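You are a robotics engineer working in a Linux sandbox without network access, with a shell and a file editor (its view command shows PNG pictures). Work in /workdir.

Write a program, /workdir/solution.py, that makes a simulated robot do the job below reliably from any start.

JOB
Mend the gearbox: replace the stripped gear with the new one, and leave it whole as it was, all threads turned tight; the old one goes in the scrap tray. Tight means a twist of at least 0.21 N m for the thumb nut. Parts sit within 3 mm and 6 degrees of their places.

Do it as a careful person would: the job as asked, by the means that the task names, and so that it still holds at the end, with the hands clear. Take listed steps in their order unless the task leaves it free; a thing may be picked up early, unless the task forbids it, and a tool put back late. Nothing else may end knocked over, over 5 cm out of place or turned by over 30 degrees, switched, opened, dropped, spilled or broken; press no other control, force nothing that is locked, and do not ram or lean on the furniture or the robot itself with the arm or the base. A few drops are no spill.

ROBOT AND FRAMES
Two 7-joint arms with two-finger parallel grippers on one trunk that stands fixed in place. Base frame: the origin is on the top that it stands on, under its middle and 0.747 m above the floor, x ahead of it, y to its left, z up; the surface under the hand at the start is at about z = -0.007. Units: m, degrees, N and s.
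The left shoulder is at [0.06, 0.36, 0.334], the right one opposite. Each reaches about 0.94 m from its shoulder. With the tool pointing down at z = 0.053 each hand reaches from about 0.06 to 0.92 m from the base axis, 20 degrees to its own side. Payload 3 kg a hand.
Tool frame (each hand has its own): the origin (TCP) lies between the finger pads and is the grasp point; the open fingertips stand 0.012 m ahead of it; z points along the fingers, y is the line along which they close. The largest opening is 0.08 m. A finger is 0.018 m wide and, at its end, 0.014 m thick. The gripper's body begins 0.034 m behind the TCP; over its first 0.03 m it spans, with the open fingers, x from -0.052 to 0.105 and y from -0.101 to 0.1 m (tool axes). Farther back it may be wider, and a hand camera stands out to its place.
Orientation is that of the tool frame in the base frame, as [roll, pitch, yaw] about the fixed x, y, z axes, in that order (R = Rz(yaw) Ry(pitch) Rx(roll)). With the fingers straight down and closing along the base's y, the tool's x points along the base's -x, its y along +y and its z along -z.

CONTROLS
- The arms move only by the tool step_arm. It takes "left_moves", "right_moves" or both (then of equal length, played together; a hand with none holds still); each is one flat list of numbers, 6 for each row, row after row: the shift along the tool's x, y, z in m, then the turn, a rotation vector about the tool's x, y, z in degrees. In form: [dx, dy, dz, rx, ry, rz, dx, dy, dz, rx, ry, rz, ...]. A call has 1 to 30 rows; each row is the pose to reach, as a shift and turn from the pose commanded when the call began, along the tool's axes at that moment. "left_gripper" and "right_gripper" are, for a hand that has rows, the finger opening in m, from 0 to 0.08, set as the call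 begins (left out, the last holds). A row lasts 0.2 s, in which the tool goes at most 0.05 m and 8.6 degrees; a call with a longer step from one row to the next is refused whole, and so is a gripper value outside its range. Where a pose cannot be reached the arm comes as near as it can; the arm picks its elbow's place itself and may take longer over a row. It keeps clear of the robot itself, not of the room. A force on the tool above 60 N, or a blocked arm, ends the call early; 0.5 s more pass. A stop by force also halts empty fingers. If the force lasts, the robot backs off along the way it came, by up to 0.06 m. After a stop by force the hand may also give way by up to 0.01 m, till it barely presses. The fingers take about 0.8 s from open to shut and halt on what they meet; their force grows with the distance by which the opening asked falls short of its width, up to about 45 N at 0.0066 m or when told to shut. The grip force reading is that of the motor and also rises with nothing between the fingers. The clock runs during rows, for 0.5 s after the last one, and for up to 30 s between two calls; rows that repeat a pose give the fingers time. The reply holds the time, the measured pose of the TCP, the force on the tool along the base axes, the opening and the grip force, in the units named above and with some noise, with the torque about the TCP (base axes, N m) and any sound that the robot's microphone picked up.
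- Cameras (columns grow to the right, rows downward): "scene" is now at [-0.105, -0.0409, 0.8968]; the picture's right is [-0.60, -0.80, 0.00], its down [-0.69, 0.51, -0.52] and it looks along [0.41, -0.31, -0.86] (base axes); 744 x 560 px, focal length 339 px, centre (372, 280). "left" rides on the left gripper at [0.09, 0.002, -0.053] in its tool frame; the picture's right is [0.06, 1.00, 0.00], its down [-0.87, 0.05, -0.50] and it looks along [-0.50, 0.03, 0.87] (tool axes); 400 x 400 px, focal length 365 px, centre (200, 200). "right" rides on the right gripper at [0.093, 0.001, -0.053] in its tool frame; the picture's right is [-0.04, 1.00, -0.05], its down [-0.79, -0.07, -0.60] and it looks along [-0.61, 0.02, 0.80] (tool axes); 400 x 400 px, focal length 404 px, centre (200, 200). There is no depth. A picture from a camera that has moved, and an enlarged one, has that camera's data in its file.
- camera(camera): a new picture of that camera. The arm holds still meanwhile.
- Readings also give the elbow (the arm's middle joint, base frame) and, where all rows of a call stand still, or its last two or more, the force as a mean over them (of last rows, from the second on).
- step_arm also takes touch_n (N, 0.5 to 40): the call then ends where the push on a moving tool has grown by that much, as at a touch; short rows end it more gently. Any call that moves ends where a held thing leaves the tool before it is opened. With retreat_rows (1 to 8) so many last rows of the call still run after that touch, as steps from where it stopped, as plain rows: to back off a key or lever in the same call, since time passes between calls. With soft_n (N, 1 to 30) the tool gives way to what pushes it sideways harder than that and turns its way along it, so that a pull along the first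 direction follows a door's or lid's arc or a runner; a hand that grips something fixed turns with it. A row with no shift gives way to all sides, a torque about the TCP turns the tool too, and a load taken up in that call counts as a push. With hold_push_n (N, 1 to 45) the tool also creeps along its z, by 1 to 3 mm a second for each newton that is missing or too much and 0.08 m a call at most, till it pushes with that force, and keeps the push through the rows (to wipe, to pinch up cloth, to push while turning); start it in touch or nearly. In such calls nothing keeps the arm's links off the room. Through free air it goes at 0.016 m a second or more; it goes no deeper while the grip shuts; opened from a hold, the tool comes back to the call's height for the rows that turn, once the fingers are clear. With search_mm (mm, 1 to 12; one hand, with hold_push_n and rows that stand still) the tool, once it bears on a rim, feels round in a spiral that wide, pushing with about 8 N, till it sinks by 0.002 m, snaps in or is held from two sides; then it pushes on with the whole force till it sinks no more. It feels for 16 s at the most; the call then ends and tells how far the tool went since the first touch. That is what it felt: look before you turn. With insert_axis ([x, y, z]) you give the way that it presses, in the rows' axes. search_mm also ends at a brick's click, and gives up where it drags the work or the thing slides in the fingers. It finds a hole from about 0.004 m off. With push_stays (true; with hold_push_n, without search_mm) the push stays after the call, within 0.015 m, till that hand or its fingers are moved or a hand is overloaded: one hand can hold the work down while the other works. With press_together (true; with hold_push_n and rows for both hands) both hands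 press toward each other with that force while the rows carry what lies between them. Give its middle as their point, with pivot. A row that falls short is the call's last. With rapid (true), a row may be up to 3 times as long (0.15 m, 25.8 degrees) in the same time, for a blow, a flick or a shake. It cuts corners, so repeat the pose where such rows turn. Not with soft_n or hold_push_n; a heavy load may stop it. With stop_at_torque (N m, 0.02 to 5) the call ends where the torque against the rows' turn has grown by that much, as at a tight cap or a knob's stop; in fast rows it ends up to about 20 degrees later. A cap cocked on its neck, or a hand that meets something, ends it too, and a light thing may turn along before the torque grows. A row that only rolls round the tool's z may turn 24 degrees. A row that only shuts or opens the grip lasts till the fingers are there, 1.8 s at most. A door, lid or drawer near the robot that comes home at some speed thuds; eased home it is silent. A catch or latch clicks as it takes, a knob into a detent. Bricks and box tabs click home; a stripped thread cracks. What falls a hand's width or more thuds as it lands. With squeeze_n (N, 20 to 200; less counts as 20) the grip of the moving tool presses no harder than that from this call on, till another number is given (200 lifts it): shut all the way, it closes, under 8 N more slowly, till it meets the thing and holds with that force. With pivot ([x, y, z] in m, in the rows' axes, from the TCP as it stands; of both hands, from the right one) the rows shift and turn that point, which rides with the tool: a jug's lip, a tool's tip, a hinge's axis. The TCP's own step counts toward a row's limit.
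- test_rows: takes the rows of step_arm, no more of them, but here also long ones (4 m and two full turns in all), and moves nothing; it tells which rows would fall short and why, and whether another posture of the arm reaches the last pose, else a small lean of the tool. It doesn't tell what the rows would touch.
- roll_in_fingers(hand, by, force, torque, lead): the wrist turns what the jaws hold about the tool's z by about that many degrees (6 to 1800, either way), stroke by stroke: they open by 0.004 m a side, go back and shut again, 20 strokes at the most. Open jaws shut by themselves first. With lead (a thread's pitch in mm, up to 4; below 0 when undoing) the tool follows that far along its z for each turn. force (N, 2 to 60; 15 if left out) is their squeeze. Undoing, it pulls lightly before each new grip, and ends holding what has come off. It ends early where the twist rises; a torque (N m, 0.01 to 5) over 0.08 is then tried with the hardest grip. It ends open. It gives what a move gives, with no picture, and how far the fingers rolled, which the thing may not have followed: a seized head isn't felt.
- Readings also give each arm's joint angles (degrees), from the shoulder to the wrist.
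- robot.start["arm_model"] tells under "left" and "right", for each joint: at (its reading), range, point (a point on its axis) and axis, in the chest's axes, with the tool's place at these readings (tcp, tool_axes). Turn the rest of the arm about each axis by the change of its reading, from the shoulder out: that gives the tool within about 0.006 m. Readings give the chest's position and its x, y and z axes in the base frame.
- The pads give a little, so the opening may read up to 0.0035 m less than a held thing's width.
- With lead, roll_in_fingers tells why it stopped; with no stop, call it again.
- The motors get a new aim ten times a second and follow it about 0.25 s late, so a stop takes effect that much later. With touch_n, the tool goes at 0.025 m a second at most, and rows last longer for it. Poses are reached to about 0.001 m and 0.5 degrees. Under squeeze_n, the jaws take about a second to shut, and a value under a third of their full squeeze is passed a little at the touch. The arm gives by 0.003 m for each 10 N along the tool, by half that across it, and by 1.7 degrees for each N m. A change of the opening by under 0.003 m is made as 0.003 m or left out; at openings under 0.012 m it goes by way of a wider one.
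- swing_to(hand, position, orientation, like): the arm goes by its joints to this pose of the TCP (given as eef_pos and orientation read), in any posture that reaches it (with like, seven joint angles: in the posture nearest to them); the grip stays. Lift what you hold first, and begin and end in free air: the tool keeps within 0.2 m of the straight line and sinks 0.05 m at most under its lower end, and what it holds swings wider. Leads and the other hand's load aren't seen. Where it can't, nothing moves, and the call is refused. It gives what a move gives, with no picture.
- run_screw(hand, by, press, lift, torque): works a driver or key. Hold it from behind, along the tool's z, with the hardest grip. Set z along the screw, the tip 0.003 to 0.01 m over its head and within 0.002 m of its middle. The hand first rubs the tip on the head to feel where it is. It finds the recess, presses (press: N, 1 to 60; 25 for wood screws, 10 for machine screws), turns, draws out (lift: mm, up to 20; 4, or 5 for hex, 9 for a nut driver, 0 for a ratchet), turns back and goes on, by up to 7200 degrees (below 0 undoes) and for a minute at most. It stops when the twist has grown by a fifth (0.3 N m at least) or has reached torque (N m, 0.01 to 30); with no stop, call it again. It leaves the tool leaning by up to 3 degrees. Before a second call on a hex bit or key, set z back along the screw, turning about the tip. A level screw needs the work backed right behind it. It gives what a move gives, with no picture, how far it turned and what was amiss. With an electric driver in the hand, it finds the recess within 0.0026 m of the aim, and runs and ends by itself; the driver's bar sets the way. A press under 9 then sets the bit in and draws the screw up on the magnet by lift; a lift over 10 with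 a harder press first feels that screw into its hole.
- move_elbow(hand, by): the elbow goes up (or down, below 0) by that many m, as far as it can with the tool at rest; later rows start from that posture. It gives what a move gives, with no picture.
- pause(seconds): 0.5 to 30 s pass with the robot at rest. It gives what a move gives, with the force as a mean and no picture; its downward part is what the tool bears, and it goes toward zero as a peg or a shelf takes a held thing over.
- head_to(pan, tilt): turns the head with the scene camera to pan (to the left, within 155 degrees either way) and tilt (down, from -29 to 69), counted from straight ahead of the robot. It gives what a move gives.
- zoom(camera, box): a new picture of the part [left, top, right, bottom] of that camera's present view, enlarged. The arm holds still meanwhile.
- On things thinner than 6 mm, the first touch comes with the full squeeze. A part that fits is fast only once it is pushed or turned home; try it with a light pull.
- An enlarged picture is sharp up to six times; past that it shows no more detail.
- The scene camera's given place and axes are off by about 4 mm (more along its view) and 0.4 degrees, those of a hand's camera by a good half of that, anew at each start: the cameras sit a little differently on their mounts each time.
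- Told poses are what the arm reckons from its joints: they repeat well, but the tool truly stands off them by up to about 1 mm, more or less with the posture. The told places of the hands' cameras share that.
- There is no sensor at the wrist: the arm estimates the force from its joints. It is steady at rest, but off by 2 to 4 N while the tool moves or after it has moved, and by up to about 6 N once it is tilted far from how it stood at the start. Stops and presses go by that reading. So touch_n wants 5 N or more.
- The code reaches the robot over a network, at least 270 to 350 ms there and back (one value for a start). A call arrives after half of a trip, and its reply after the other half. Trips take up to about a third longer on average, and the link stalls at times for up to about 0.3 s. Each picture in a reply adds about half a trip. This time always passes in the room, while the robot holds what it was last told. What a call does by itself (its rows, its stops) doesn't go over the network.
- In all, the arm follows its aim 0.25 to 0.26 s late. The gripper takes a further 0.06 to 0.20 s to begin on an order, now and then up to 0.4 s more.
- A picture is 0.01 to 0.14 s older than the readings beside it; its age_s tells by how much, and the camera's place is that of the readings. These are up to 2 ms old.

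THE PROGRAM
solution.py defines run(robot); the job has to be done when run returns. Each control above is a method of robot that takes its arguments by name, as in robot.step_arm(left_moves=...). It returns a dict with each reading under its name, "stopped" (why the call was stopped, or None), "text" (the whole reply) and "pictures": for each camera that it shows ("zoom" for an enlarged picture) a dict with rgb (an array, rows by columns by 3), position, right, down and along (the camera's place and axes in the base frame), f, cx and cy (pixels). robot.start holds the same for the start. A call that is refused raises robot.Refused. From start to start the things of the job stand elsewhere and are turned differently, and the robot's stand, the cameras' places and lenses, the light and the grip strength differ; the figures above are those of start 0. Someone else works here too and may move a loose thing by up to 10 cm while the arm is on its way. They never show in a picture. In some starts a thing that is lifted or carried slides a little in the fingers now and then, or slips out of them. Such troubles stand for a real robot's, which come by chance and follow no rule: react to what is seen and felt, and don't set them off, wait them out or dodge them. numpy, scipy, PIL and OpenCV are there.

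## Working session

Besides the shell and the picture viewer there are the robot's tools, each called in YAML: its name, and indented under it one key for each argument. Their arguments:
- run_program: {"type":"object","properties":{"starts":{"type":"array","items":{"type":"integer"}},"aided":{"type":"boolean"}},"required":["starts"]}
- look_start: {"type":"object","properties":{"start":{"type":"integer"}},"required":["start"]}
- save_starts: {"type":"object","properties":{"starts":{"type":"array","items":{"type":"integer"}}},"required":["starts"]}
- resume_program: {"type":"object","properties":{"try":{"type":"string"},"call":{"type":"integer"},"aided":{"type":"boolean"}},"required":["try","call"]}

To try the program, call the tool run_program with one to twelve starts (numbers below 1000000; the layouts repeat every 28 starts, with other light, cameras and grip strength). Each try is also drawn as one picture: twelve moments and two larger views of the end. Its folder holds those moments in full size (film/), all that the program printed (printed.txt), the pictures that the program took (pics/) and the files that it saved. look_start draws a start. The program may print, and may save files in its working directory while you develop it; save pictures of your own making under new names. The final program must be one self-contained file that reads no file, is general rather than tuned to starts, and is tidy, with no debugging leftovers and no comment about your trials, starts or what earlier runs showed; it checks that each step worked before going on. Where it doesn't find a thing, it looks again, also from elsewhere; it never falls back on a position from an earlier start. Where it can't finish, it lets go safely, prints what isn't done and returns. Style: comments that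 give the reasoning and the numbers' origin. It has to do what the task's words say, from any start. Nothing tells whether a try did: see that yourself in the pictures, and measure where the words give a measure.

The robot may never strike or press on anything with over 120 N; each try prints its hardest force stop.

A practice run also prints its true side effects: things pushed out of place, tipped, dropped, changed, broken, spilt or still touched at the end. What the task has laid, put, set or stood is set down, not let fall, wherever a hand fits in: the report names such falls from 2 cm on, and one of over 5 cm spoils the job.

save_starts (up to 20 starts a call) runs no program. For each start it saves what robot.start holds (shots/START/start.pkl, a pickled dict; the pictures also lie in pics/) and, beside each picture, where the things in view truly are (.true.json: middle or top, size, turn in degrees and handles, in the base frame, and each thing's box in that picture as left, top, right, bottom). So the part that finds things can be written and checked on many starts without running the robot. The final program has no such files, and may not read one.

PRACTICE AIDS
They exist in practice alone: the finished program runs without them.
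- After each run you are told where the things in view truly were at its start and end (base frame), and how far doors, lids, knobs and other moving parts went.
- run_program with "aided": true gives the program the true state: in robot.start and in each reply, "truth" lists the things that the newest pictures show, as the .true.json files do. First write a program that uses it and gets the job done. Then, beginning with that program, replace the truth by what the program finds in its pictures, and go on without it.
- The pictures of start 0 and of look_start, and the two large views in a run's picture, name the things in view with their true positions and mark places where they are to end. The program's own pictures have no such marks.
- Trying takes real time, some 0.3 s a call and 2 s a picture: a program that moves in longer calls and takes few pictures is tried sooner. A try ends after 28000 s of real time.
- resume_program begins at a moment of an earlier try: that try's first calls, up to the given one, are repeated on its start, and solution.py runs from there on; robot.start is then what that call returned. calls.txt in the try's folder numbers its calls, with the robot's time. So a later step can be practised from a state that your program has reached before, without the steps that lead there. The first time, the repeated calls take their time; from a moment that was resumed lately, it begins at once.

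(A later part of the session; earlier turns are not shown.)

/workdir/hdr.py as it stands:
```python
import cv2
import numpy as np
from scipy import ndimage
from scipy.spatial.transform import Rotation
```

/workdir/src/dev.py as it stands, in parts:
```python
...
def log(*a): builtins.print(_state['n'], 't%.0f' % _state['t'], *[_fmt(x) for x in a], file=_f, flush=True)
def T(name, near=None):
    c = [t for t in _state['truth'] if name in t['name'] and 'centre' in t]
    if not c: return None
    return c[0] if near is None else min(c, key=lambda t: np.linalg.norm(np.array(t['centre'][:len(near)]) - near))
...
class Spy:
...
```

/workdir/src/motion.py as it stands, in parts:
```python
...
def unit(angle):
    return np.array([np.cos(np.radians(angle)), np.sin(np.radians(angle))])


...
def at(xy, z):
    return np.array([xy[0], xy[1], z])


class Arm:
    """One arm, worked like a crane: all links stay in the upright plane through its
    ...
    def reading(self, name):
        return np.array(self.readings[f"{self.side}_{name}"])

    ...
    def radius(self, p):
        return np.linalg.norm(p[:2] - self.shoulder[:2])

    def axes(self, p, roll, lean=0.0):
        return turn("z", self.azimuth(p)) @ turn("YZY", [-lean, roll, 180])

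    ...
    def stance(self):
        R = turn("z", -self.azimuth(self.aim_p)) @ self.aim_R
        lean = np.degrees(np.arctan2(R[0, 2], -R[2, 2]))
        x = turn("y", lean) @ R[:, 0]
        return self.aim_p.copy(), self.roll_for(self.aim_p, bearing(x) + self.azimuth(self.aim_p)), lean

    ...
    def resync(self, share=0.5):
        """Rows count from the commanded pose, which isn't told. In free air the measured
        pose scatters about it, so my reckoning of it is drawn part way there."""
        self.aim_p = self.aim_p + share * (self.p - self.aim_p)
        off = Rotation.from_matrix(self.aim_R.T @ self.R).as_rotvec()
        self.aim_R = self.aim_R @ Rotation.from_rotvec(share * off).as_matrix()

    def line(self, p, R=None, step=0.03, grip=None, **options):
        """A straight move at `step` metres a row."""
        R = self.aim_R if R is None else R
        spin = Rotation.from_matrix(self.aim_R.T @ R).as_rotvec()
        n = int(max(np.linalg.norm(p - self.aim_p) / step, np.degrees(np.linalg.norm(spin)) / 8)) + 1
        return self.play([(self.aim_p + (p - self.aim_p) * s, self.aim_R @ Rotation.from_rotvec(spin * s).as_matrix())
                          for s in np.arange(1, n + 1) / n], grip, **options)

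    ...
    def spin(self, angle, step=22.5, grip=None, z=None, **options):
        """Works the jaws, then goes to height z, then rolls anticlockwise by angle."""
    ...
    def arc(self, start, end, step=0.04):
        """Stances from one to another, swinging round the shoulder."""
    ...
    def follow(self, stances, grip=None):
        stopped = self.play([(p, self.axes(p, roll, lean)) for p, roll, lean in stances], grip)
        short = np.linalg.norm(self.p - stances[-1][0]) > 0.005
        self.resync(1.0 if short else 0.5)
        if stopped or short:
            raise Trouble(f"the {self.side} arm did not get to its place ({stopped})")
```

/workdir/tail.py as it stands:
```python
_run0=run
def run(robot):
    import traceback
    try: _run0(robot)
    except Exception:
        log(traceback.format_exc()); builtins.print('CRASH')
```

```bash
cd /workdir; for s in 11 16 9; do tail -4 runs/011_start$s/trace.txt | cut -c1-420; echo; done; tail -2 runs/011_start24/trace.txt; cat runs/011_start5/log.txt | cut -c1-200 | sed 's/T(housing \[[^]]*\]//; s/000\([],]\)/\1/g; s/ t0)/)/g'
```

```text
52 145.2 step_arm {'right_moves':(4,[0.0,0.0,-0.006,0.0,0.0,0.0])} [0.4257,-0.2498,0.105] [-180.0,-0.1,-35.7] [-1.6,2.0,0.1] [-0.24,-0.14,0.1] 0.025 67.2 [1.1,1.4,15.4,159.5,-1.3,19.0,-126.5] []
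53 146.4 step_arm {'right_moves':(1,[0.0,0.0,-0.02,0.0,0.0,0.0])} [0.425,-0.2495,0.1255] [-180.0,-0.1,-35.7] [-1.9,0.7,-0.7] [-0.11,-0.24,0.04] 0.025 66.9 [1.5,-2.9,15.8,159.8,1.9,22.9,-128.7] []
54 146.4 camera {'camera':'right'}        []
55 151.0 step_arm {'right_moves':(24,[-0.2124,-0.0811,0.0972,-0.1132,-0.1135,144.2886])} [0.3427,-0.1011,0.1344] [180.0,-0.1,-143.2] [-0.8,0.7,0.3] [0.06,-0.09,0.01] 0.0 51.5 [7.0,-5.1,37.0,159.2,7.2,25.2,0.5] ['heard: thud', 'stopped in row 16 (right hand): the held thing left the tool; the commanded pose is now the measured one']

58 161.3 step_arm {'right_moves':(4,[0.0,-0.0,-0.006,0.0,0.0,0.0])} [0.3469,-0.253,0.104] [-179.9,0.0,-40.2] [0.9,3.6,-2.3] [-0.27,0.1,0.05] 0.0262 30.9 [13.7,-8.5,8.2,172.8,4.7,15.6,-122.6] []
59 162.7 step_arm {'right_moves':(1,[0.0,-0.0,-0.02,0.0,0.0,0.0])} [0.3459,-0.2529,0.1246] [-179.9,0.0,-40.2] [1.1,0.1,-0.4] [-0.07,0.07,-0.05] 0.0262 31.0 [11.3,-14.3,11.8,173.1,8.3,21.1,-124.8] []
60 162.7 camera {'camera':'right'}        []
61 167.6 step_arm {'right_moves':(23,[-0.1599,-0.1175,0.1006,-0.0986,0.0331,139.7682])} [0.3175,-0.0922,0.1299] [179.8,0.1,-157.3] [0.1,1.1,-0.1] [-0.15,-0.24,-0.02] 0.0 23.3 [2.3,-7.0,46.7,161.3,13.1,23.9,14.2] ['heard: thud', 'stopped in row 17 (right hand): the held thing left the tool; the commanded pose is now the measured one']

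50 134.1 step_arm {'right_moves':(4,[-0.0,0.0,-0.006,0.0,0.0,0.0])} [0.4689,-0.2634,0.1066] [179.7,0.2,-0.3] [-1.5,-0.5,1.4] [0.26,-0.02,0.04] 0.0274 62.1 [6.4,5.9,6.5,152.4,-2.3,22.0,-164.6] []
51 135.2 step_arm {'right_moves':(1,[-0.0,0.0,-0.02,0.0,0.0,0.0])} [0.4687,-0.2634,0.1264] [179.7,0.2,-0.3] [-1.0,-0.5,1.2] [0.23,-0.08,0.23] 0.0274 62.2 [6.3,2.3,6.9,152.6,-1.1,25.4,-165.5] []
52 135.2 camera {'camera':'right'}        []
53 138.3 step_arm {'right_moves':(28,[-0.1697,-0.2032,0.1047,0.1691,-0.2507,179.7562])} [0.4226,-0.1751,0.1278] [179.9,-0.2,-65.3] [0.2,-2.4,3.1] [0.33,0.06,0.06] 0.0 41.6 [14.4,0.3,12.6,155.0,-0.7,24.8,-87.1] ['heard: thud', 'stopped in row 10 (right hand): the held thing left the tool; the commanded pose is now the measured one']

7 20.7 step_arm {'right_moves':(30,[0.4885,0.6383,0.3172,9.2013,-32.5223,-16.6337])} [0.4075,0.1824,0.4509] [-176.1,-0.9,158.3] [-1.2,-1.1,1.0] [0.15,-0.11,0.12] 0.08 0.0 [57.4,19.3,-0.1,74.3,0.2,90.4,79.0] []
8 23.4 step_arm {'right_moves':(11,[0.1478,0.0472,0.2394,-3.9044,-0.8427,-2.5235])} [0.2789,0.2674,0.2984] [180.0,-0.1,160.9] [-1.4,1.0,-1.3] [-0.03,-0.21,0.09] 0.08 0.1 [65.8,22.0,5.8,93.6,-2.2,64.5,91.2] []
0 t0 [-99.0,189.0] [-189.0,99.0] 0.3267 0.3927 0.2070 0.0880
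7 t16 k 1.0316 z0 -0.0070 -94.4
20 t49 break [0.3834,-0.2850,0.0921] F [-8.9,-2.0,17.3] Mz -0.0300 o 0.0281 53.2 T(nut [0.383,-0.285,0.085] y-65.0)  y-94.0)
46 t126 12 T(nut [0.383,-0.285,0.092] y86.0)
48 t132 13 T(nut [0.383,-0.285,0.092] y-94.0)
50 t138 14 T(nut [0.383,-0.285,0.092] y86.0)
52 t144 15 T(nut [0.383,-0.285,0.092] y-94.0)
54 t151 16 T(nut [0.383,-0.285,0.092] y86.0)
54 t151 widths [0.0281,0.0298,0.0300,0.0281,0.0281,0.0281,0.0281,0.0281,0.0281,0.0281,0.0281,0.0281,0.0281,0.0281,0.0279,0.0279,0.0279]
56 t153 lift [0.3826,-0.2854,0.1066] F [-0.1,0.2,-1.8] Mz -0.0600 o 0.0279 54.3 T(nut [0.383,-0.285,0.098] y86.0)  y-95.0)
60 t163 set True 0.0007
63 t165 placed [0.3,-0.0604,0.0799] F [0.2,-1.4,-0.3] Mz -0.2600 o 0.0449 0.1000 T(nut [0.301,-0.06,0.001] y-68.0)  y-95.0)
67 t175 break [0.3712,-0.4416,0.0949] F [-2.6,0.6,10.4] Mz 0.0100 o 0.0279 53.7 T(nut [0.371,-0.442,0.086] y-65.0)  y-94.0)
87 t233 9 T(nut [0.372,-0.442,0.092] y-102.0)
89 t239 10 T(nut [0.372,-0.442,0.093] y78.0)
91 t245 11 T(nut [0.371,-0.442,0.092] y-102.0)
93 t252 12 T(nut [0.372,-0.442,0.092] y78.0)
95 t257 13 T(nut [0.371,-0.442,0.092] y-102.0)
95 t257 widths [0.0279,0.0296,0.0279,0.0279,0.0281,0.0281,0.0279,0.0281,0.0281,0.0281,0.0281,0.0279,0.0279,0.0279]
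97 t260 lift [0.3723,-0.4418,0.1075] F [-0.8,-0.5,-1.4] Mz -0.0700 o 0.0279 54.0 T(nut [0.372,-0.442,0.098] y-102.0)  y-94.0)
101 t268 set True 0.0013
104 t271 placed [0.3994,-0.0604,0.0797] F [-0.1,0.6,-1.6] Mz -0.0800 o 0.0449 0.1000 T(nut [0.401,-0.06,0.001] y158.0)  y-94.0)
111 t286 bridge grip [0.3770,-0.3635,0.0774] F [0.8,-0.3,-1.1] Mz 0.0500 o 0.0258 54.4 T(bridge [0.377,-0.364,0.07] y-94.0)  y-94.0)
113 t288 up [0.3770,-0.3635,0.0828] F [-0.5,-1.8,-0.9] Mz 0.0000 o 0.0258 53.8 T(bridge [0.377,-0.364,0.076] y-94.0)  y-94.0)
114 t290 up [0.3767,-0.3636,0.0893] F [1.5,-0.3,-1.9] Mz -0.0900 o 0.0258 53.9 T(bridge [0.377,-0.364,0.082] y-94.0)  y-94.0)
115 t292 up [0.3769,-0.3634,0.0945] F [-0.1,0.8,-1.2] Mz -0.0900 o 0.0258 54.0 T(bridge [0.377,-0.364,0.088] y-94.0)  y-94.0)
116 t293 up [0.3765,-0.3633,0.1011] F [-0.6,-0.5,-1.2] Mz -0.1100 o 0.0258 54.0 T(bridge [0.377,-0.363,0.094] y-94.0)  y-94.0)
117 t295 up [0.3765,-0.3634,0.1071] F [1.5,-0.8,-1.7] Mz -0.1500 o 0.0258 53.9 T(bridge [0.377,-0.364,0.1] y-94.0)  y-94.0)
121 t303 set True 0.0021
124 t306 placed [0.3492,-0.1402,0.0767] F [1.8,-0.4,-2.2] Mz -0.1000 o 0.0399 0.1000 T(bridge [0.35,-0.14,-0.001] y-180.0)  y-94.0)
133 t326 at gear [0.3749,-0.3851,0.0621] F [-0.7,1.1,-1.1] Mz 0.0200 o 0.0357 0.1000 T(stripped [0.376,-0.386,0.052] y-94.0)  y-94.0)
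134 t327 gear grip [0.3749,-0.3851,0.0621] F [-0.3,0.7,-0.8] Mz 0.0200 o 0.0197 54.4 T(stripped [0.375,-0.385,0.052] y-94.0)  y-94.0)
136 t329 up [0.3752,-0.3856,0.0687] F [-0.6,1.7,-0.6] Mz -0.0700 o 0.0197 53.9 T(stripped [0.375,-0.386,0.058] y-94.0)  y-94.0)
136 t329 T(step [0.378,-0.348,0.047] y-94.0)
137 t331 up [0.3750,-0.3852,0.0756] F [-1.7,1.2,0.7] Mz -0.0800 o 0.0197 53.7 T(stripped [0.375,-0.386,0.065] y-94.0)  y-94.0)
137 t331 T(step [0.378,-0.348,0.047] y-94.0)
138 t332 up [0.3753,-0.3853,0.0833] F [-0.5,-0.2,-1.4] Mz -0.1300 o 0.0197 53.7 T(stripped [0.375,-0.385,0.073] y-94.0)  y-94.0)
138 t332 T(step [0.378,-0.348,0.047] y-94.0)
139 t334 up [0.3749,-0.3850,0.0901] F [1.3,-0.3,-0.6] Mz -0.1600 o 0.0197 54.4 T(stripped [0.375,-0.385,0.08] y-94.0)  y-94.0)
139 t334 T(step [0.378,-0.348,0.047] y-94.0)
140 t336 up [0.3748,-0.3856,0.0974] F [0.8,0.9,-1.7] Mz -0.1000 o 0.0197 53.7 T(stripped [0.375,-0.386,0.087] y-94.0)  y-94.0)
140 t336 T(step [0.378,-0.348,0.047] y-94.0)
144 t344 set True -0.0007
147 t347 placed [0.4228,-0.6545,0.0892] F [-0.1,-0.8,-0.4] Mz -0.0600 o 0.0336 0.1000 T(stripped [0.423,-0.655,0.008] y-173.0)  y-94.0)
159 t373 new grip [0.2226,-0.5748,0.0153] F [1.8,1.0,0.4] Mz 0.0300 o 0.0195 54.3 T(new gear [0.222,-0.575,0.004] y87.0)  y-94.0)
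163 t383 ins True 1.6 [0.3757,-0.3854,0.0636] F [0.1,0.5,0.5] Mz 0.0300 o 0.0195 53.8 T(new gear [0.376,-0.386,0.052] y-180.0)  y-94.0)
165 t386 T(new gear [0.376,-0.386,0.052] y-180.0) T(step [0.379,-0.348,0.047] y-94.0)
172 t399 bridge grip [0.3500,-0.1401,0.0065] F [-0.7,2.1,0.0] Mz 0.0600 o 0.0258 53.7 T(bridge [0.35,-0.14,-0.001] y-180.0)  y-94.0)
175 t408 ins True 0.9 [0.3775,-0.3631,0.0775] F [-0.5,-0.8,-1.6] Mz -0.0300 o 0.0258 54.1 T(bridge [0.378,-0.363,0.07] y-94.0)  y-94.0)
177 t411 T(bridge [0.378,-0.363,0.07] y-94.0)
182 t420 nut grip [0.3014,-0.0603,0.0088] F [-0.1,1.6,-0.1] Mz 0.1100 o 0.0281 53.6 T(nut [0.301,-0.06,0.001] y-68.0)  y-94.0)
185 t429 ins True -2.2 [0.3820,-0.2848,0.0996] F [-2.9,2.1,-2.0] Mz -0.0100 o 0.0281 54.2 T(nut [0.383,-0.286,0.092] y81.0)  y-94.0)
186 t432 on [0.3832,-0.2859,0.0991] F [4.8,-0.5,-0.8] Mz -0.0100 o 0.0281 53.5 T(nut [0.383,-0.285,0.091] y-100.0)  y-94.0)
188 t438 on [0.3821,-0.2852,0.0988] F [-1.0,0.4,3.4] Mz 0.0300 o 0.0279 54.5 T(nut [0.383,-0.285,0.091] y80.0)  y-94.0)
190 t445 on [0.3822,-0.2852,0.0983] F [-2.0,0.0,4.0] Mz -0.0900 o 0.0279 54.4 T(nut [0.383,-0.285,0.09] y-100.0)  y-94.0)
210 t509 on [0.3828,-0.2850,0.0929] F [4.1,0.8,2.5] Mz 0.2100 o 0.0300 54.8 T(nut [0.383,-0.285,0.085] y-123.0)  y-97.0)
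212 t515 slow True 2363 [0.3828,-0.2853,0.0901] F [2.4,2.0,-0.6] Mz -0.1000 o 0.0281 53.8 T(nut [0.383,-0.286,0.085] y-123.0)  y-97.0)
213 t516 twist -0.1600 T(nut [0.383,-0.286,0.085] y-123.0)  y-97.0)
215 t519 more [0.3836,-0.2854,0.0891] F [-5.9,-2.9,14.5] Mz 0.7700 o 0.0281 53.9 T(nut [0.384,-0.285,0.085] y-123.0)  y-98.0)
216 t522 twist 0.7200 T(nut [0.384,-0.285,0.085] y-124.0)  y-98.0)
218 t525 more [0.3831,-0.2853,0.0890] F [6.1,1.8,-1.1] Mz 0.7500 o 0.0288 54.1 T(nut [0.383,-0.285,0.085] y-124.0)  y-98.0)
219 t527 twist 0.6100 T(nut [0.383,-0.285,0.085] y-125.0)  y-98.0)
221 t530 more [0.3832,-0.2852,0.0887] F [-0.8,-0.2,6.8] Mz 0.6400 o 0.0294 54.4 T(nut [0.383,-0.285,0.085] y-125.0)  y-98.0)
222 t531 twist 0.6600 T(nut [0.383,-0.285,0.085] y-125.0)  y-98.0)
224 t534 more [0.3828,-0.2854,0.0891] F [-7.7,-2.1,12.2] Mz 0.4600 o 0.0296 53.9 T(nut [0.383,-0.285,0.085] y-125.0)  y-98.0)
225 t536 twist 0.4800
231 t547 nut grip [0.4010,-0.0603,0.0096] F [0.9,-2.4,-0.1] Mz 0.0400 o 0.0279 54.3 T(nut [0.401,-0.06,0.001] y158.0)  y-98.0)
234 t554 ins True 5.1 [0.3713,-0.4419,0.1069] F [0.7,0.4,0.4] Mz 0.0100 o 0.0279 53.7 T(nut [0.372,-0.442,0.098] y-82.0)  y-98.0)
235 t557 search [0.3732,-0.4416,0.1014] F [0.3,0.2,0.0] Mz -0.0100 o 0.0279 53.8 T(nut [0.373,-0.442,0.093] y-82.0)  y-98.0)
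235 t557 stopped in row 2 (right hand): it sank and bears again, or is held from two sides; the commanded pose is now the measured one
236 t558 ins True -0.3 [0.3734,-0.4418,0.1015] F [0.1,-0.3,-0.9] Mz -0.0400 o 0.0279 53.9 T(nut [0.374,-0.442,0.093] y-82.0)  y-98.0)
237 t561 on [0.3733,-0.4421,0.1014] F [0.5,-0.7,4.1] Mz -0.0400 o 0.0279 53.5 T(nut [0.373,-0.442,0.093] y97.0)  y-98.0)
239 t568 on [0.3732,-0.4410,0.0990] F [-1.2,2.6,-1.5] Mz -0.0500 o 0.0073 54.4 T(nut [0.445,-0.451,0.007] y-156.0 t90)  y-94.0)
241 t575 on [0.3733,-0.4417,0.0986] F [-1.6,-0.2,-0.1] Mz -0.0400 o 0.0073 54.0 T(nut [0.445,-0.451,0.007] y-156.0 t90)  y-94.0)
261 t641 on [0.3733,-0.4417,0.0925] F [-0.9,1.6,1.8] Mz 0.1000 o 0.0076 54.2 T(nut [0.445,-0.451,0.007] y-156.0 t90)  y-94.0)
263 t648 slow True 2361 [0.3725,-0.4425,0.0901] F [-0.5,1.8,0.2] Mz 0.1600 o 0.0076 53.8 T(nut [0.445,-0.451,0.007] y-156.0 t90)  y-94.0)
264 t649 twist 0.1100 T(nut [0.445,-0.451,0.007] y-156.0 t90)  y-94.0)
266 t652 more [0.3725,-0.4430,0.0900] F [-7.7,-0.6,10.9] Mz 0.0900 o 0.0076 54.1 T(nut [0.445,-0.451,0.007] y-156.0 t90)  y-94.0)
267 t655 twist 0.0500 T(nut [0.445,-0.451,0.007] y-156.0 t90)  y-94.0)
269 t658 more [0.3724,-0.4432,0.0902] F [-4.3,-2.8,5.5] Mz 0.0800 o 0.0076 53.7 T(nut [0.445,-0.451,0.007] y-156.0 t90)  y-94.0)
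270 t660 twist 0.0300 T(nut [0.445,-0.451,0.007] y-156.0 t90)  y-94.0)
272 t664 more [0.3723,-0.4431,0.0904] F [-8.2,0.9,16.5] Mz 0.1400 o 0.0076 54.1 T(nut [0.445,-0.451,0.007] y-156.0 t90)  y-94.0)
273 t666 twist 0.0500 T(nut [0.445,-0.451,0.007] y-156.0 t90)  y-94.0)
275 t669 more [0.3721,-0.4430,0.0902] F [-7.6,1.1,13.3] Mz 0.0000 o 0.0076 53.9 T(nut [0.445,-0.451,0.007] y-156.0 t90)  y-94.0)
276 t670 twist 0.0200
279 t682 slow False 2548 [0.3738,-0.4428,0.0894] F [0.3,1.8,6.6] Mz -0.0300 o 0.0076 53.9 T(nut [0.445,-0.451,0.007] y-156.0 t90)  y-94.0)
281 t688 slow True 2568 [0.3730,-0.4434,0.0898] F [1.2,-0.4,0.8] Mz 0.0200 o 0.0076 53.8 T(nut [0.445,-0.451,0.007] y-156.0 t90)  y-94.0)
282 t690 twist 0.0400 T(nut [0.445,-0.451,0.007] y-156.0 t90)  y-94.0)
284 t693 more [0.3730,-0.4436,0.0906] F [-8.8,2.3,16.5] Mz 0.0600 o 0.0076 54.0 T(nut [0.445,-0.451,0.007] y-156.0 t90)  y-94.0)
285 t695 twist 0.0700 T(nut [0.445,-0.451,0.007] y-156.0 t90)  y-94.0)
287 t698 more [0.3727,-0.4443,0.0907] F [-7.6,-1.7,11.1] Mz 0.0600 o 0.0076 54.3 T(nut [0.445,-0.451,0.007] y-156.0 t90)  y-94.0)
288 t700 twist 0.1000 T(nut [0.445,-0.451,0.007] y-156.0 t90)  y-94.0)
290 t703 more [0.3727,-0.4435,0.0904] F [-11.9,1.6,17.8] Mz 0.0300 o 0.0076 53.4 T(nut [0.445,-0.451,0.007] y-156.0 t90)  y-94.0)
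291 t705 twist 0.0800 T(nut [0.445,-0.451,0.007] y-156.0 t90)  y-94.0)
293 t708 more [0.3724,-0.4437,0.0903] F [-9.9,2.3,17.8] Mz 0.0400 o 0.0076 54.4 T(nut [0.445,-0.451,0.007] y-156.0 t90)  y-94.0)
294 t710 twist 0.0600
297 t723 slow False 2757 [0.3733,-0.4440,0.0894] F [0.6,-0.9,5.7] Mz 0.1300 o 0.0076 54.8 T(nut [0.445,-0.451,0.007] y-156.0 t90)  y-94.0)
300 t738 slow False 2937 [0.3736,-0.4442,0.0895] F [0.4,-2.0,7.4] Mz 0.0600 o 0.0076 54.5 T(nut [0.445,-0.451,0.007] y-156.0 t90)  y-94.0)
303 t752 slow False 3117 [0.3737,-0.4440,0.0893] F [-0.1,-2.0,4.1] Mz 0.0200 o 0.0076 54.4 T(nut [0.445,-0.451,0.007] y-156.0 t90)  y-94.0)
306 t768 slow False 3297 [0.3737,-0.4442,0.0893] F [-0.4,-1.8,5.4] Mz 0.0400 o 0.0076 54.0 T(nut [0.445,-0.451,0.007] y-156.0 t90)  y-94.0)
308 t775 slow True 3320 [0.3730,-0.4441,0.0904] F [2.0,0.8,0.2] Mz 0.2300 o 0.0076 54.4 T(nut [0.445,-0.451,0.007] y-156.0 t90)  y-94.0)
309 t776 twist 0.1200 T(nut [0.445,-0.451,0.007] y-156.0 t90)  y-94.0)
311 t779 more [0.3726,-0.4444,0.0913] F [-8.7,2.5,16.4] Mz 0.0800 o 0.0076 54.3 T(nut [0.445,-0.451,0.007] y-156.0 t90)  y-94.0)
312 t782 twist 0.0900 T(nut [0.445,-0.451,0.007] y-156.0 t90)  y-94.0)
314 t785 more [0.3725,-0.4445,0.0907] F [-8.5,3.2,17.4] Mz 0.0300 o 0.0076 54.1 T(nut [0.445,-0.451,0.007] y-156.0 t90)  y-94.0)
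315 t786 twist 0.0400 T(nut [0.445,-0.451,0.007] y-156.0 t90)  y-94.0)
317 t790 more [0.3723,-0.4448,0.0910] F [-10.0,1.2,17.8] Mz 0.1100 o 0.0076 54.5 T(nut [0.445,-0.451,0.007] y-156.0 t90)  y-94.0)
318 t792 twist 0.0000 T(nut [0.445,-0.451,0.007] y-156.0 t90)  y-94.0)
320 t795 more [0.3722,-0.4446,0.0915] F [-10.7,2.7,20.4] Mz 0.0000 o 0.0076 54.0 T(nut [0.445,-0.451,0.007] y-156.0 t90)  y-94.0)
321 t797 twist -0.0400
323 t805 slow True 3407 [0.3718,-0.4431,0.0893] F [0.3,2.0,-0.3] Mz 0.0700 o 0.0076 54.2 T(nut [0.445,-0.451,0.007] y-156.0 t90)  y-95.0)
324 t807 twist -0.0300 T(nut [0.445,-0.451,0.007] y-156.0 t90)  y-95.0)
326 t810 more [0.3722,-0.4429,0.0905] F [-2.2,1.4,12.6] Mz 0.2200 o 0.0076 54.3 T(nut [0.445,-0.451,0.007] y-156.0 t90)  y-95.0)
327 t812 twist 0.1500 T(nut [0.445,-0.451,0.007] y-156.0 t90)  y-95.0)
329 t815 more [0.3723,-0.4426,0.0906] F [-6.3,7.4,16.3] Mz 0.0500 o 0.0076 54.3 T(nut [0.445,-0.451,0.007] y-156.0 t90)  y-95.0)
330 t817 twist 0.0300 T(nut [0.445,-0.451,0.007] y-156.0 t90)  y-95.0)
332 t821 more [0.3724,-0.4429,0.0905] F [-5.5,7.0,18.8] Mz -0.0300 o 0.0076 53.9 T(nut [0.445,-0.451,0.007] y-156.0 t90)  y-95.0)
333 t823 twist 0.0200 T(nut [0.445,-0.451,0.007] y-156.0 t90)  y-95.0)
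335 t826 more [0.3726,-0.4433,0.0904] F [-5.3,4.9,15.1] Mz 0.0700 o 0.0076 54.4 T(nut [0.445,-0.451,0.007] y-156.0 t90)  y-95.0)
336 t828 twist 0.0200
339 t841 slow False 3580 [0.3724,-0.4439,0.0895] F [0.5,-0.5,7.1] Mz 0.1200 o 0.0076 54.0 T(nut [0.445,-0.451,0.007] y-156.0 t90)  y-95.0)
341 t850 slow True 3632 [0.3722,-0.4436,0.0895] F [0.2,0.5,0.6] Mz 0.1300 o 0.0076 54.1 T(nut [0.445,-0.451,0.007] y-156.0 t90)  y-95.0)
342 t851 twist 0.1300 T(nut [0.445,-0.451,0.007] y-156.0 t90)  y-95.0)
344 t854 more [0.3720,-0.4434,0.0914] F [-10.6,1.1,18.9] Mz 0.0500 o 0.0076 54.4 T(nut [0.445,-0.451,0.007] y-156.0 t90)  y-95.0)
345 t856 twist 0.1100 T(nut [0.445,-0.451,0.007] y-156.0 t90)  y-95.0)
347 t860 more [0.3719,-0.4432,0.0907] F [-7.0,2.1,13.7] Mz 0.1300 o 0.0076 54.1 T(nut [0.445,-0.451,0.007] y-156.0 t90)  y-95.0)
348 t861 twist 0.0900 T(nut [0.445,-0.451,0.007] y-156.0 t90)  y-95.0)
350 t864 more [0.3722,-0.4431,0.0914] F [-9.9,2.6,18.5] Mz -0.0400 o 0.0076 54.0 T(nut [0.445,-0.451,0.007] y-156.0 t90)  y-95.0)
351 t866 twist 0.0400 T(nut [0.445,-0.451,0.007] y-156.0 t90)  y-95.0)
353 t870 more [0.3723,-0.4429,0.0909] F [-9.7,3.6,20.5] Mz -0.0800 o 0.0076 53.7 T(nut [0.445,-0.451,0.007] y-156.0 t90)  y-95.0)
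354 t871 twist -0.0400
357 t885 slow False 3834 [0.3727,-0.4447,0.0894] F [-0.4,-2.1,6.6] Mz 0.1100 o 0.0076 53.7 T(nut [0.445,-0.451,0.007] y-156.0 t90)  y-95.0)
```

```bash
cd /workdir; for s in 16 9; do grep -E "^[0-9]+ t[0-9]+ ([0-9]+ T|k |break)" runs/011_start$s/log.txt | sed 's/.*T(nut//; s/T(hous.*//' | tr '\n' ' '; echo; done
cat > e6.py <<'E'
def run(robot):
    robot=Spy(robot); rd=dict(robot.start)
    A=Arm(robot,'right',rd); L=Arm(robot,'left',rd)
    def travel(a,p,roll,lean=0,over=0,grip=None):
        s=a.stance(); z=max(over,s[0][2],p[2])
        w=[s,(at(s[0],z),s[1],s[2]),(at(p,z),roll,lean),(p,roll,lean)]
        a.follow([x for i in range(3) for x in a.arc(w[i],w[i+1])],grip)
    P=lambda r,z: at(A.shoulder[:2]+r*unit(10),z)
    def test(poses):
        rows=[np.r_[A.aim_R.T@(p-A.aim_p),Rotation.from_matrix(A.aim_R.T@R).as_rotvec(degrees=True)] for p,R in poses]
        r=robot.test_rows(right_moves=np.ravel(rows).tolist()); return r
    def st(tag): log(tag,A.radius(A.p),A.p[2],A.reading('orientation'),A.reading('joint angles'),A.reading('elbow'),[l for l in rd['text'].split('\n') if not l.startswith(('t:','left_','right_','right joints'))])
    travel(A,P(0.36,0.09),0)
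    r=test([(P(r,0.09),A.aim_R) for r in np.arange(0.34,0.11,-0.02)]); log(r['text'],[k for k in r.keys()][:4])
    for r in (0.3,0.28,0.26,0.24,0.22,0.2,0.18,0.16):
        A.line(P(r,0.09),A.axes(P(r,.09),0),step=0.005); st('r%.2f'%r)
    A.line(P(0.25,0.09),step=0.005);st('back')
    A.spin(90);st('spin');A.spin(90);st('spin');A.spin(-180);st('spin');A.spin(-90);st('spin');A.spin(90)
    A.line(P(0.25,0.25),step=0.02);st('up')
    A.line(P(0.45,0.25),step=0.02);st('out')
    for r in (0.22,0.18,0.15):
        try:
            p=P(r,0.12); x=robot.swing_to(hand='right',position=list(p),orientation=list(Rotation.from_matrix(A.axes(p,180)).as_euler('xyz',degrees=True))); rd.update(x); A.resync(1); st('swing%.2f'%r)
        except robot.Refused as e: pass
E
cat hdr.py src/motion.py src/dev.py e6.py > solution.py; python3 fake.py 24; cat tail.py >> solution.py
```

```text
7 t16 k 0.9632 z0 -0.0050 -62.7  [0.347,-0.253,0.08] y-33.0 t0)   [0.347,-0.253,0.088] y-63.0 t0)  [0.347,-0.253,0.087] y117.0 t0)  [0.347,-0.253,0.088] y-63.0 t0)  [0.347,-0.253,0.087] y117.0 t0)  [0.347,-0.253,0.087] y-63.0 t0) 
6 t14 k 1.0158 z0 -0.0070 -103.9  [0.468,-0.264,0.084] y-165.0 t0)   [0.468,-0.265,0.09] y-23.0 t1)  [0.468,-0.264,0.091] y157.0 t1)  [0.468,-0.264,0.09] y-23.0 t0)  [0.469,-0.264,0.09] y158.0 t1)  [0.469,-0.264,0.09] y-22.0 t0) 
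24 ok 39.5
```

run_program:
  starts: [24]
  aided: true

```text
start 24: the program ran to its end; ended at 55 s after 21 calls; force stops 0; side effects: none; picture: runs/012_start24/film.png
truly, at the start (base frame, m): gearbox housing middle [0.314, 0.251, 0.037], turned -56.0 degrees; step gear middle [0.306, 0.263, 0.042], turned -56.0 degrees; new gear middle [0.311, -0.114, 0.001], turned -122.0 degrees; gear bridge middle [0.314, 0.251, 0.065], turned -56.0 degrees; thumb nut middle [0.273, 0.314, 0.079], turned -56.0 degrees; thumb nut middle [0.356, 0.188, 0.08], turned -120.0 degrees; stripped gear middle [0.326, 0.233, 0.047], turned -56.0 degrees; scrap tray top [0.496, -0.021, -0.006], turned -67.0 degrees; gearbox leaflet middle [0.516, 0.266, 0.117], turned -82.0 degrees; scrap tray middle [0.496, -0.021, 0.004], turned -67.0 degrees; control board middle [0.266, 0.661, 0.0], turned -109.0 degrees
truly, at the end (base frame, m): gearbox housing middle [0.314, 0.251, 0.037], turned -56.0 degrees; step gear middle [0.306, 0.263, 0.042], turned -56.0 degrees; new gear middle [0.311, -0.114, 0.001], turned -122.0 degrees; gear bridge middle [0.314, 0.251, 0.065], turned -56.0 degrees; thumb nut middle [0.273, 0.314, 0.079], turned -56.0 degrees; thumb nut middle [0.356, 0.188, 0.08], turned -120.0 degrees; stripped gear middle [0.326, 0.233, 0.047], turned -56.0 degrees; scrap tray top [0.496, -0.021, -0.006], turned -67.0 degrees; gearbox leaflet middle [0.516, 0.266, 0.117], turned -82.0 degrees; control board middle [0.266, 0.661, 0.0], turned -109.0 degrees; scrap tray middle [0.496, -0.021, 0.004], turned -67.0 degrees
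```

```bash
cd /workdir; cat $(ls -d runs/*start24|tail -1)/log.txt | cut -c1-420 | sed 's/000\([],]\)/\1/g'
```

```text
2 t4 right hand would fall short: row 6, 7, 8, 9, 10, 11, 12 (row 6: joint 4 at its end (1 is at the shoulder); short by 0.015 m and 0.0 degrees; no clear posture reaches the last pose from here) [stopped,text,right hand would fall short,truth]
3 t8 r0.30 0.3008 0.0902 [-179.8,0.0,-170.0] [16.5,-5.2,-7.6,173.4,-4.2,11.8,3.1] [0.1139,-0.3559,0.6561] [chest position: [0.0001, 0.0001, 0.334],chest axes: [[1.0, 0.0, 0.0], [0.0, 1.0, 0.0], [0.0, 0.0, 1.0]],head pan, tilt: [18.8, 54.8]]
4 t10 r0.28 0.2804 0.0901 [179.9,0.1,-170.1] [-42.4,-13.4,68.1,173.7,48.5,16.8,-32.0] [0.0801,-0.2740,0.6490] [chest position: [0.0001, 0.0001, 0.334],chest axes: [[1.0, 0.0, 0.0], [0.0, 1.0, 0.0], [0.0, 0.0, 1.0]],head pan, tilt: [18.8, 54.8]]
5 t12 r0.26 0.2604 0.0897 [-180.0,0.1,-170.1] [-49.0,-31.3,84.0,173.7,74.2,32.4,-47.4] [0.0189,-0.1880,0.6091] [chest position: [0.0001, 0.0001, 0.334],chest axes: [[1.0, 0.0, 0.0], [0.0, 1.0, 0.0], [0.0, 0.0, 1.0]],head pan, tilt: [18.8, 54.8]]
6 t14 r0.24 0.2539 0.0901 [-180.0,0.0,-170.1] [-48.9,-57.0,92.1,173.7,88.0,57.0,-51.4] [-0.0531,-0.1049,0.5039] [right hand out of reach, approached as far as the arm can: row 3 (row 3: joint 4 at its end (1 is at the shoulder); short by 0.006 m and 0.0 degrees),chest position: [0.0001, 0.0001, 0.334],chest axes: [[1.0, 0.0, 0.0], [0.0, 1.0, 0.0], [0.0, 0.0, 1.0]],head pan, tilt: [18.8, 54.8]]
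7 t14 r0.22 0.2539 0.0901 [-180.0,0.0,-170.1] [-49.0,-56.9,92.0,173.7,87.9,57.0,-51.4] [-0.0531,-0.1049,0.5039] [right hand out of reach, approached as far as the arm can: row 1 (row 1: joint 4 at its end (1 is at the shoulder); short by 0.005 m and 0.0 degrees),chest position: [0.0001, 0.0001, 0.334],chest axes: [[1.0, 0.0, 0.0], [0.0, 1.0, 0.0], [0.0, 0.0, 1.0]],head pan, tilt: [18.8, 54.8]]
8 t16 r0.20 0.2539 0.0901 [-180.0,0.0,-170.1] [-49.0,-56.9,92.0,173.7,87.9,57.0,-51.4] [-0.0531,-0.1049,0.5039] [right hand out of reach, approached as far as the arm can: row 1 (row 1: joint 4 at its end (1 is at the shoulder); short by 0.005 m and 0.0 degrees),chest position: [0.0001, 0.0001, 0.334],chest axes: [[1.0, 0.0, 0.0], [0.0, 1.0, 0.0], [0.0, 0.0, 1.0]],head pan, tilt: [18.8, 54.8]]
9 t17 r0.18 0.2539 0.0901 [-180.0,0.0,-170.1] [-49.0,-56.9,92.0,173.7,87.9,57.0,-51.4] [-0.0531,-0.1049,0.5039] [right hand out of reach, approached as far as the arm can: row 1 (row 1: joint 4 at its end (1 is at the shoulder); short by 0.004 m and 0.0 degrees),chest position: [0.0001, 0.0001, 0.334],chest axes: [[1.0, 0.0, 0.0], [0.0, 1.0, 0.0], [0.0, 0.0, 1.0]],head pan, tilt: [18.8, 54.8]]
10 t18 r0.16 0.2539 0.0901 [-180.0,0.0,-170.1] [-49.0,-56.9,92.0,173.7,87.9,57.0,-51.4] [-0.0531,-0.1049,0.5039] [right hand out of reach, approached as far as the arm can: row 1 (row 1: joint 4 at its end (1 is at the shoulder); short by 0.005 m and 0.0 degrees),chest position: [0.0001, 0.0001, 0.334],chest axes: [[1.0, 0.0, 0.0], [0.0, 1.0, 0.0], [0.0, 0.0, 1.0]],head pan, tilt: [18.8, 54.8]]
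11 t22 back 0.3435 0.0897 [-180.0,0.0,-170.1] [-69.1,-54.4,97.3,158.4,81.6,54.6,-52.4] [0.0428,-0.0849,0.5100] [chest position: [0.0001, 0.0001, 0.334],chest axes: [[1.0, 0.0, 0.0], [0.0, 1.0, 0.0], [0.0, 0.0, 1.0]],head pan, tilt: [18.8, 54.8]]
12 t24 spin 0.3441 0.0901 [179.9,0.0,-79.7] [-70.1,-48.0,97.5,158.6,78.2,48.9,-141.5] [0.0539,-0.1041,0.5371] [chest position: [0.0001, 0.0001, 0.334],chest axes: [[1.0, 0.0, 0.0], [0.0, 1.0, 0.0], [0.0, 0.0, 1.0]],head pan, tilt: [18.8, 54.8]]
13 t26 spin 0.3443 0.0898 [180.0,-0.1,10.3] [-78.9,-12.3,99.4,163.4,40.7,18.8,-208.8] [0.1240,-0.2661,0.6401] [chest position: [0.0001, 0.0001, 0.334],chest axes: [[1.0, 0.0, 0.0], [0.0, 1.0, 0.0], [0.0, 0.0, 1.0]],head pan, tilt: [18.8, 54.8]]
14 t28 spin 0.3444 0.0899 [180.0,0.2,-170.4] [-70.8,-43.4,97.9,158.9,76.0,44.4,-50.1] [0.0629,-0.1199,0.5560] [chest position: [0.0001, 0.0001, 0.334],chest axes: [[1.0, 0.0, 0.0], [0.0, 1.0, 0.0], [0.0, 0.0, 1.0]],head pan, tilt: [18.8, 54.8]]
15 t30 spin 0.3442 0.0902 [179.7,0.1,99.4] [-69.2,-51.9,97.4,158.6,80.6,52.1,38.5] [0.0460,-0.0920,0.5208] [chest position: [0.0001, 0.0001, 0.334],chest axes: [[1.0, 0.0, 0.0], [0.0, 1.0, 0.0], [0.0, 0.0, 1.0]],head pan, tilt: [18.8, 54.8]]
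17 t34 up 0.3438 0.2505 [179.8,0.1,-170.1] [-50.4,-56.8,60.4,157.2,51.0,70.0,-39.4] [-0.0391,-0.1281,0.5410] [chest position: [0.0001, 0.0001, 0.334],chest axes: [[1.0, 0.0, 0.0], [0.0, 1.0, 0.0], [0.0, 0.0, 1.0]],head pan, tilt: [18.8, 54.8]]
18 t37 out 0.5447 0.2496 [179.7,-0.2,-170.1] [-91.6,-41.8,92.8,121.7,47.3,65.5,-32.1] [0.1479,-0.1488,0.5668] [chest position: [0.0001, 0.0001, 0.334],chest axes: [[1.0, 0.0, 0.0], [0.0, 1.0, 0.0], [0.0, 0.0, 1.0]],head pan, tilt: [18.8, 54.8]]
19 t41 swing0.22 0.2196 0.1206 [179.9,0.1,10.0] [-75.6,20.3,99.7,162.2,134.9,-29.0,56.0] [0.1627,-0.4341,0.6350] [chest position: [0.0001, 0.0001, 0.334],chest axes: [[1.0, 0.0, 0.0], [0.0, 1.0, 0.0], [0.0, 0.0, 1.0]],head pan, tilt: [18.8, 54.8]]
20 t46 swing0.18 0.1804 0.1198 [179.9,0.1,9.8] [67.9,-8.9,-50.1,165.1,161.1,-21.9,26.1] [0.1201,-0.3811,0.6539] [chest position: [0.0001, 0.0001, 0.334],chest axes: [[1.0, 0.0, 0.0], [0.0, 1.0, 0.0], [0.0, 0.0, 1.0]],head pan, tilt: [18.8, 54.8]]
21 t55 swing0.15 0.1503 0.1198 [-180.0,0.0,9.9] [-32.2,-12.4,32.9,170.6,-161.0,-21.0,-27.6] [0.0840,-0.3220,0.6580] [chest position: [0.0001, 0.0001, 0.334],chest axes: [[1.0, 0.0, 0.0], [0.0, 1.0, 0.0], [0.0, 0.0, 1.0]],head pan, tilt: [18.8, 54.8]]
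```

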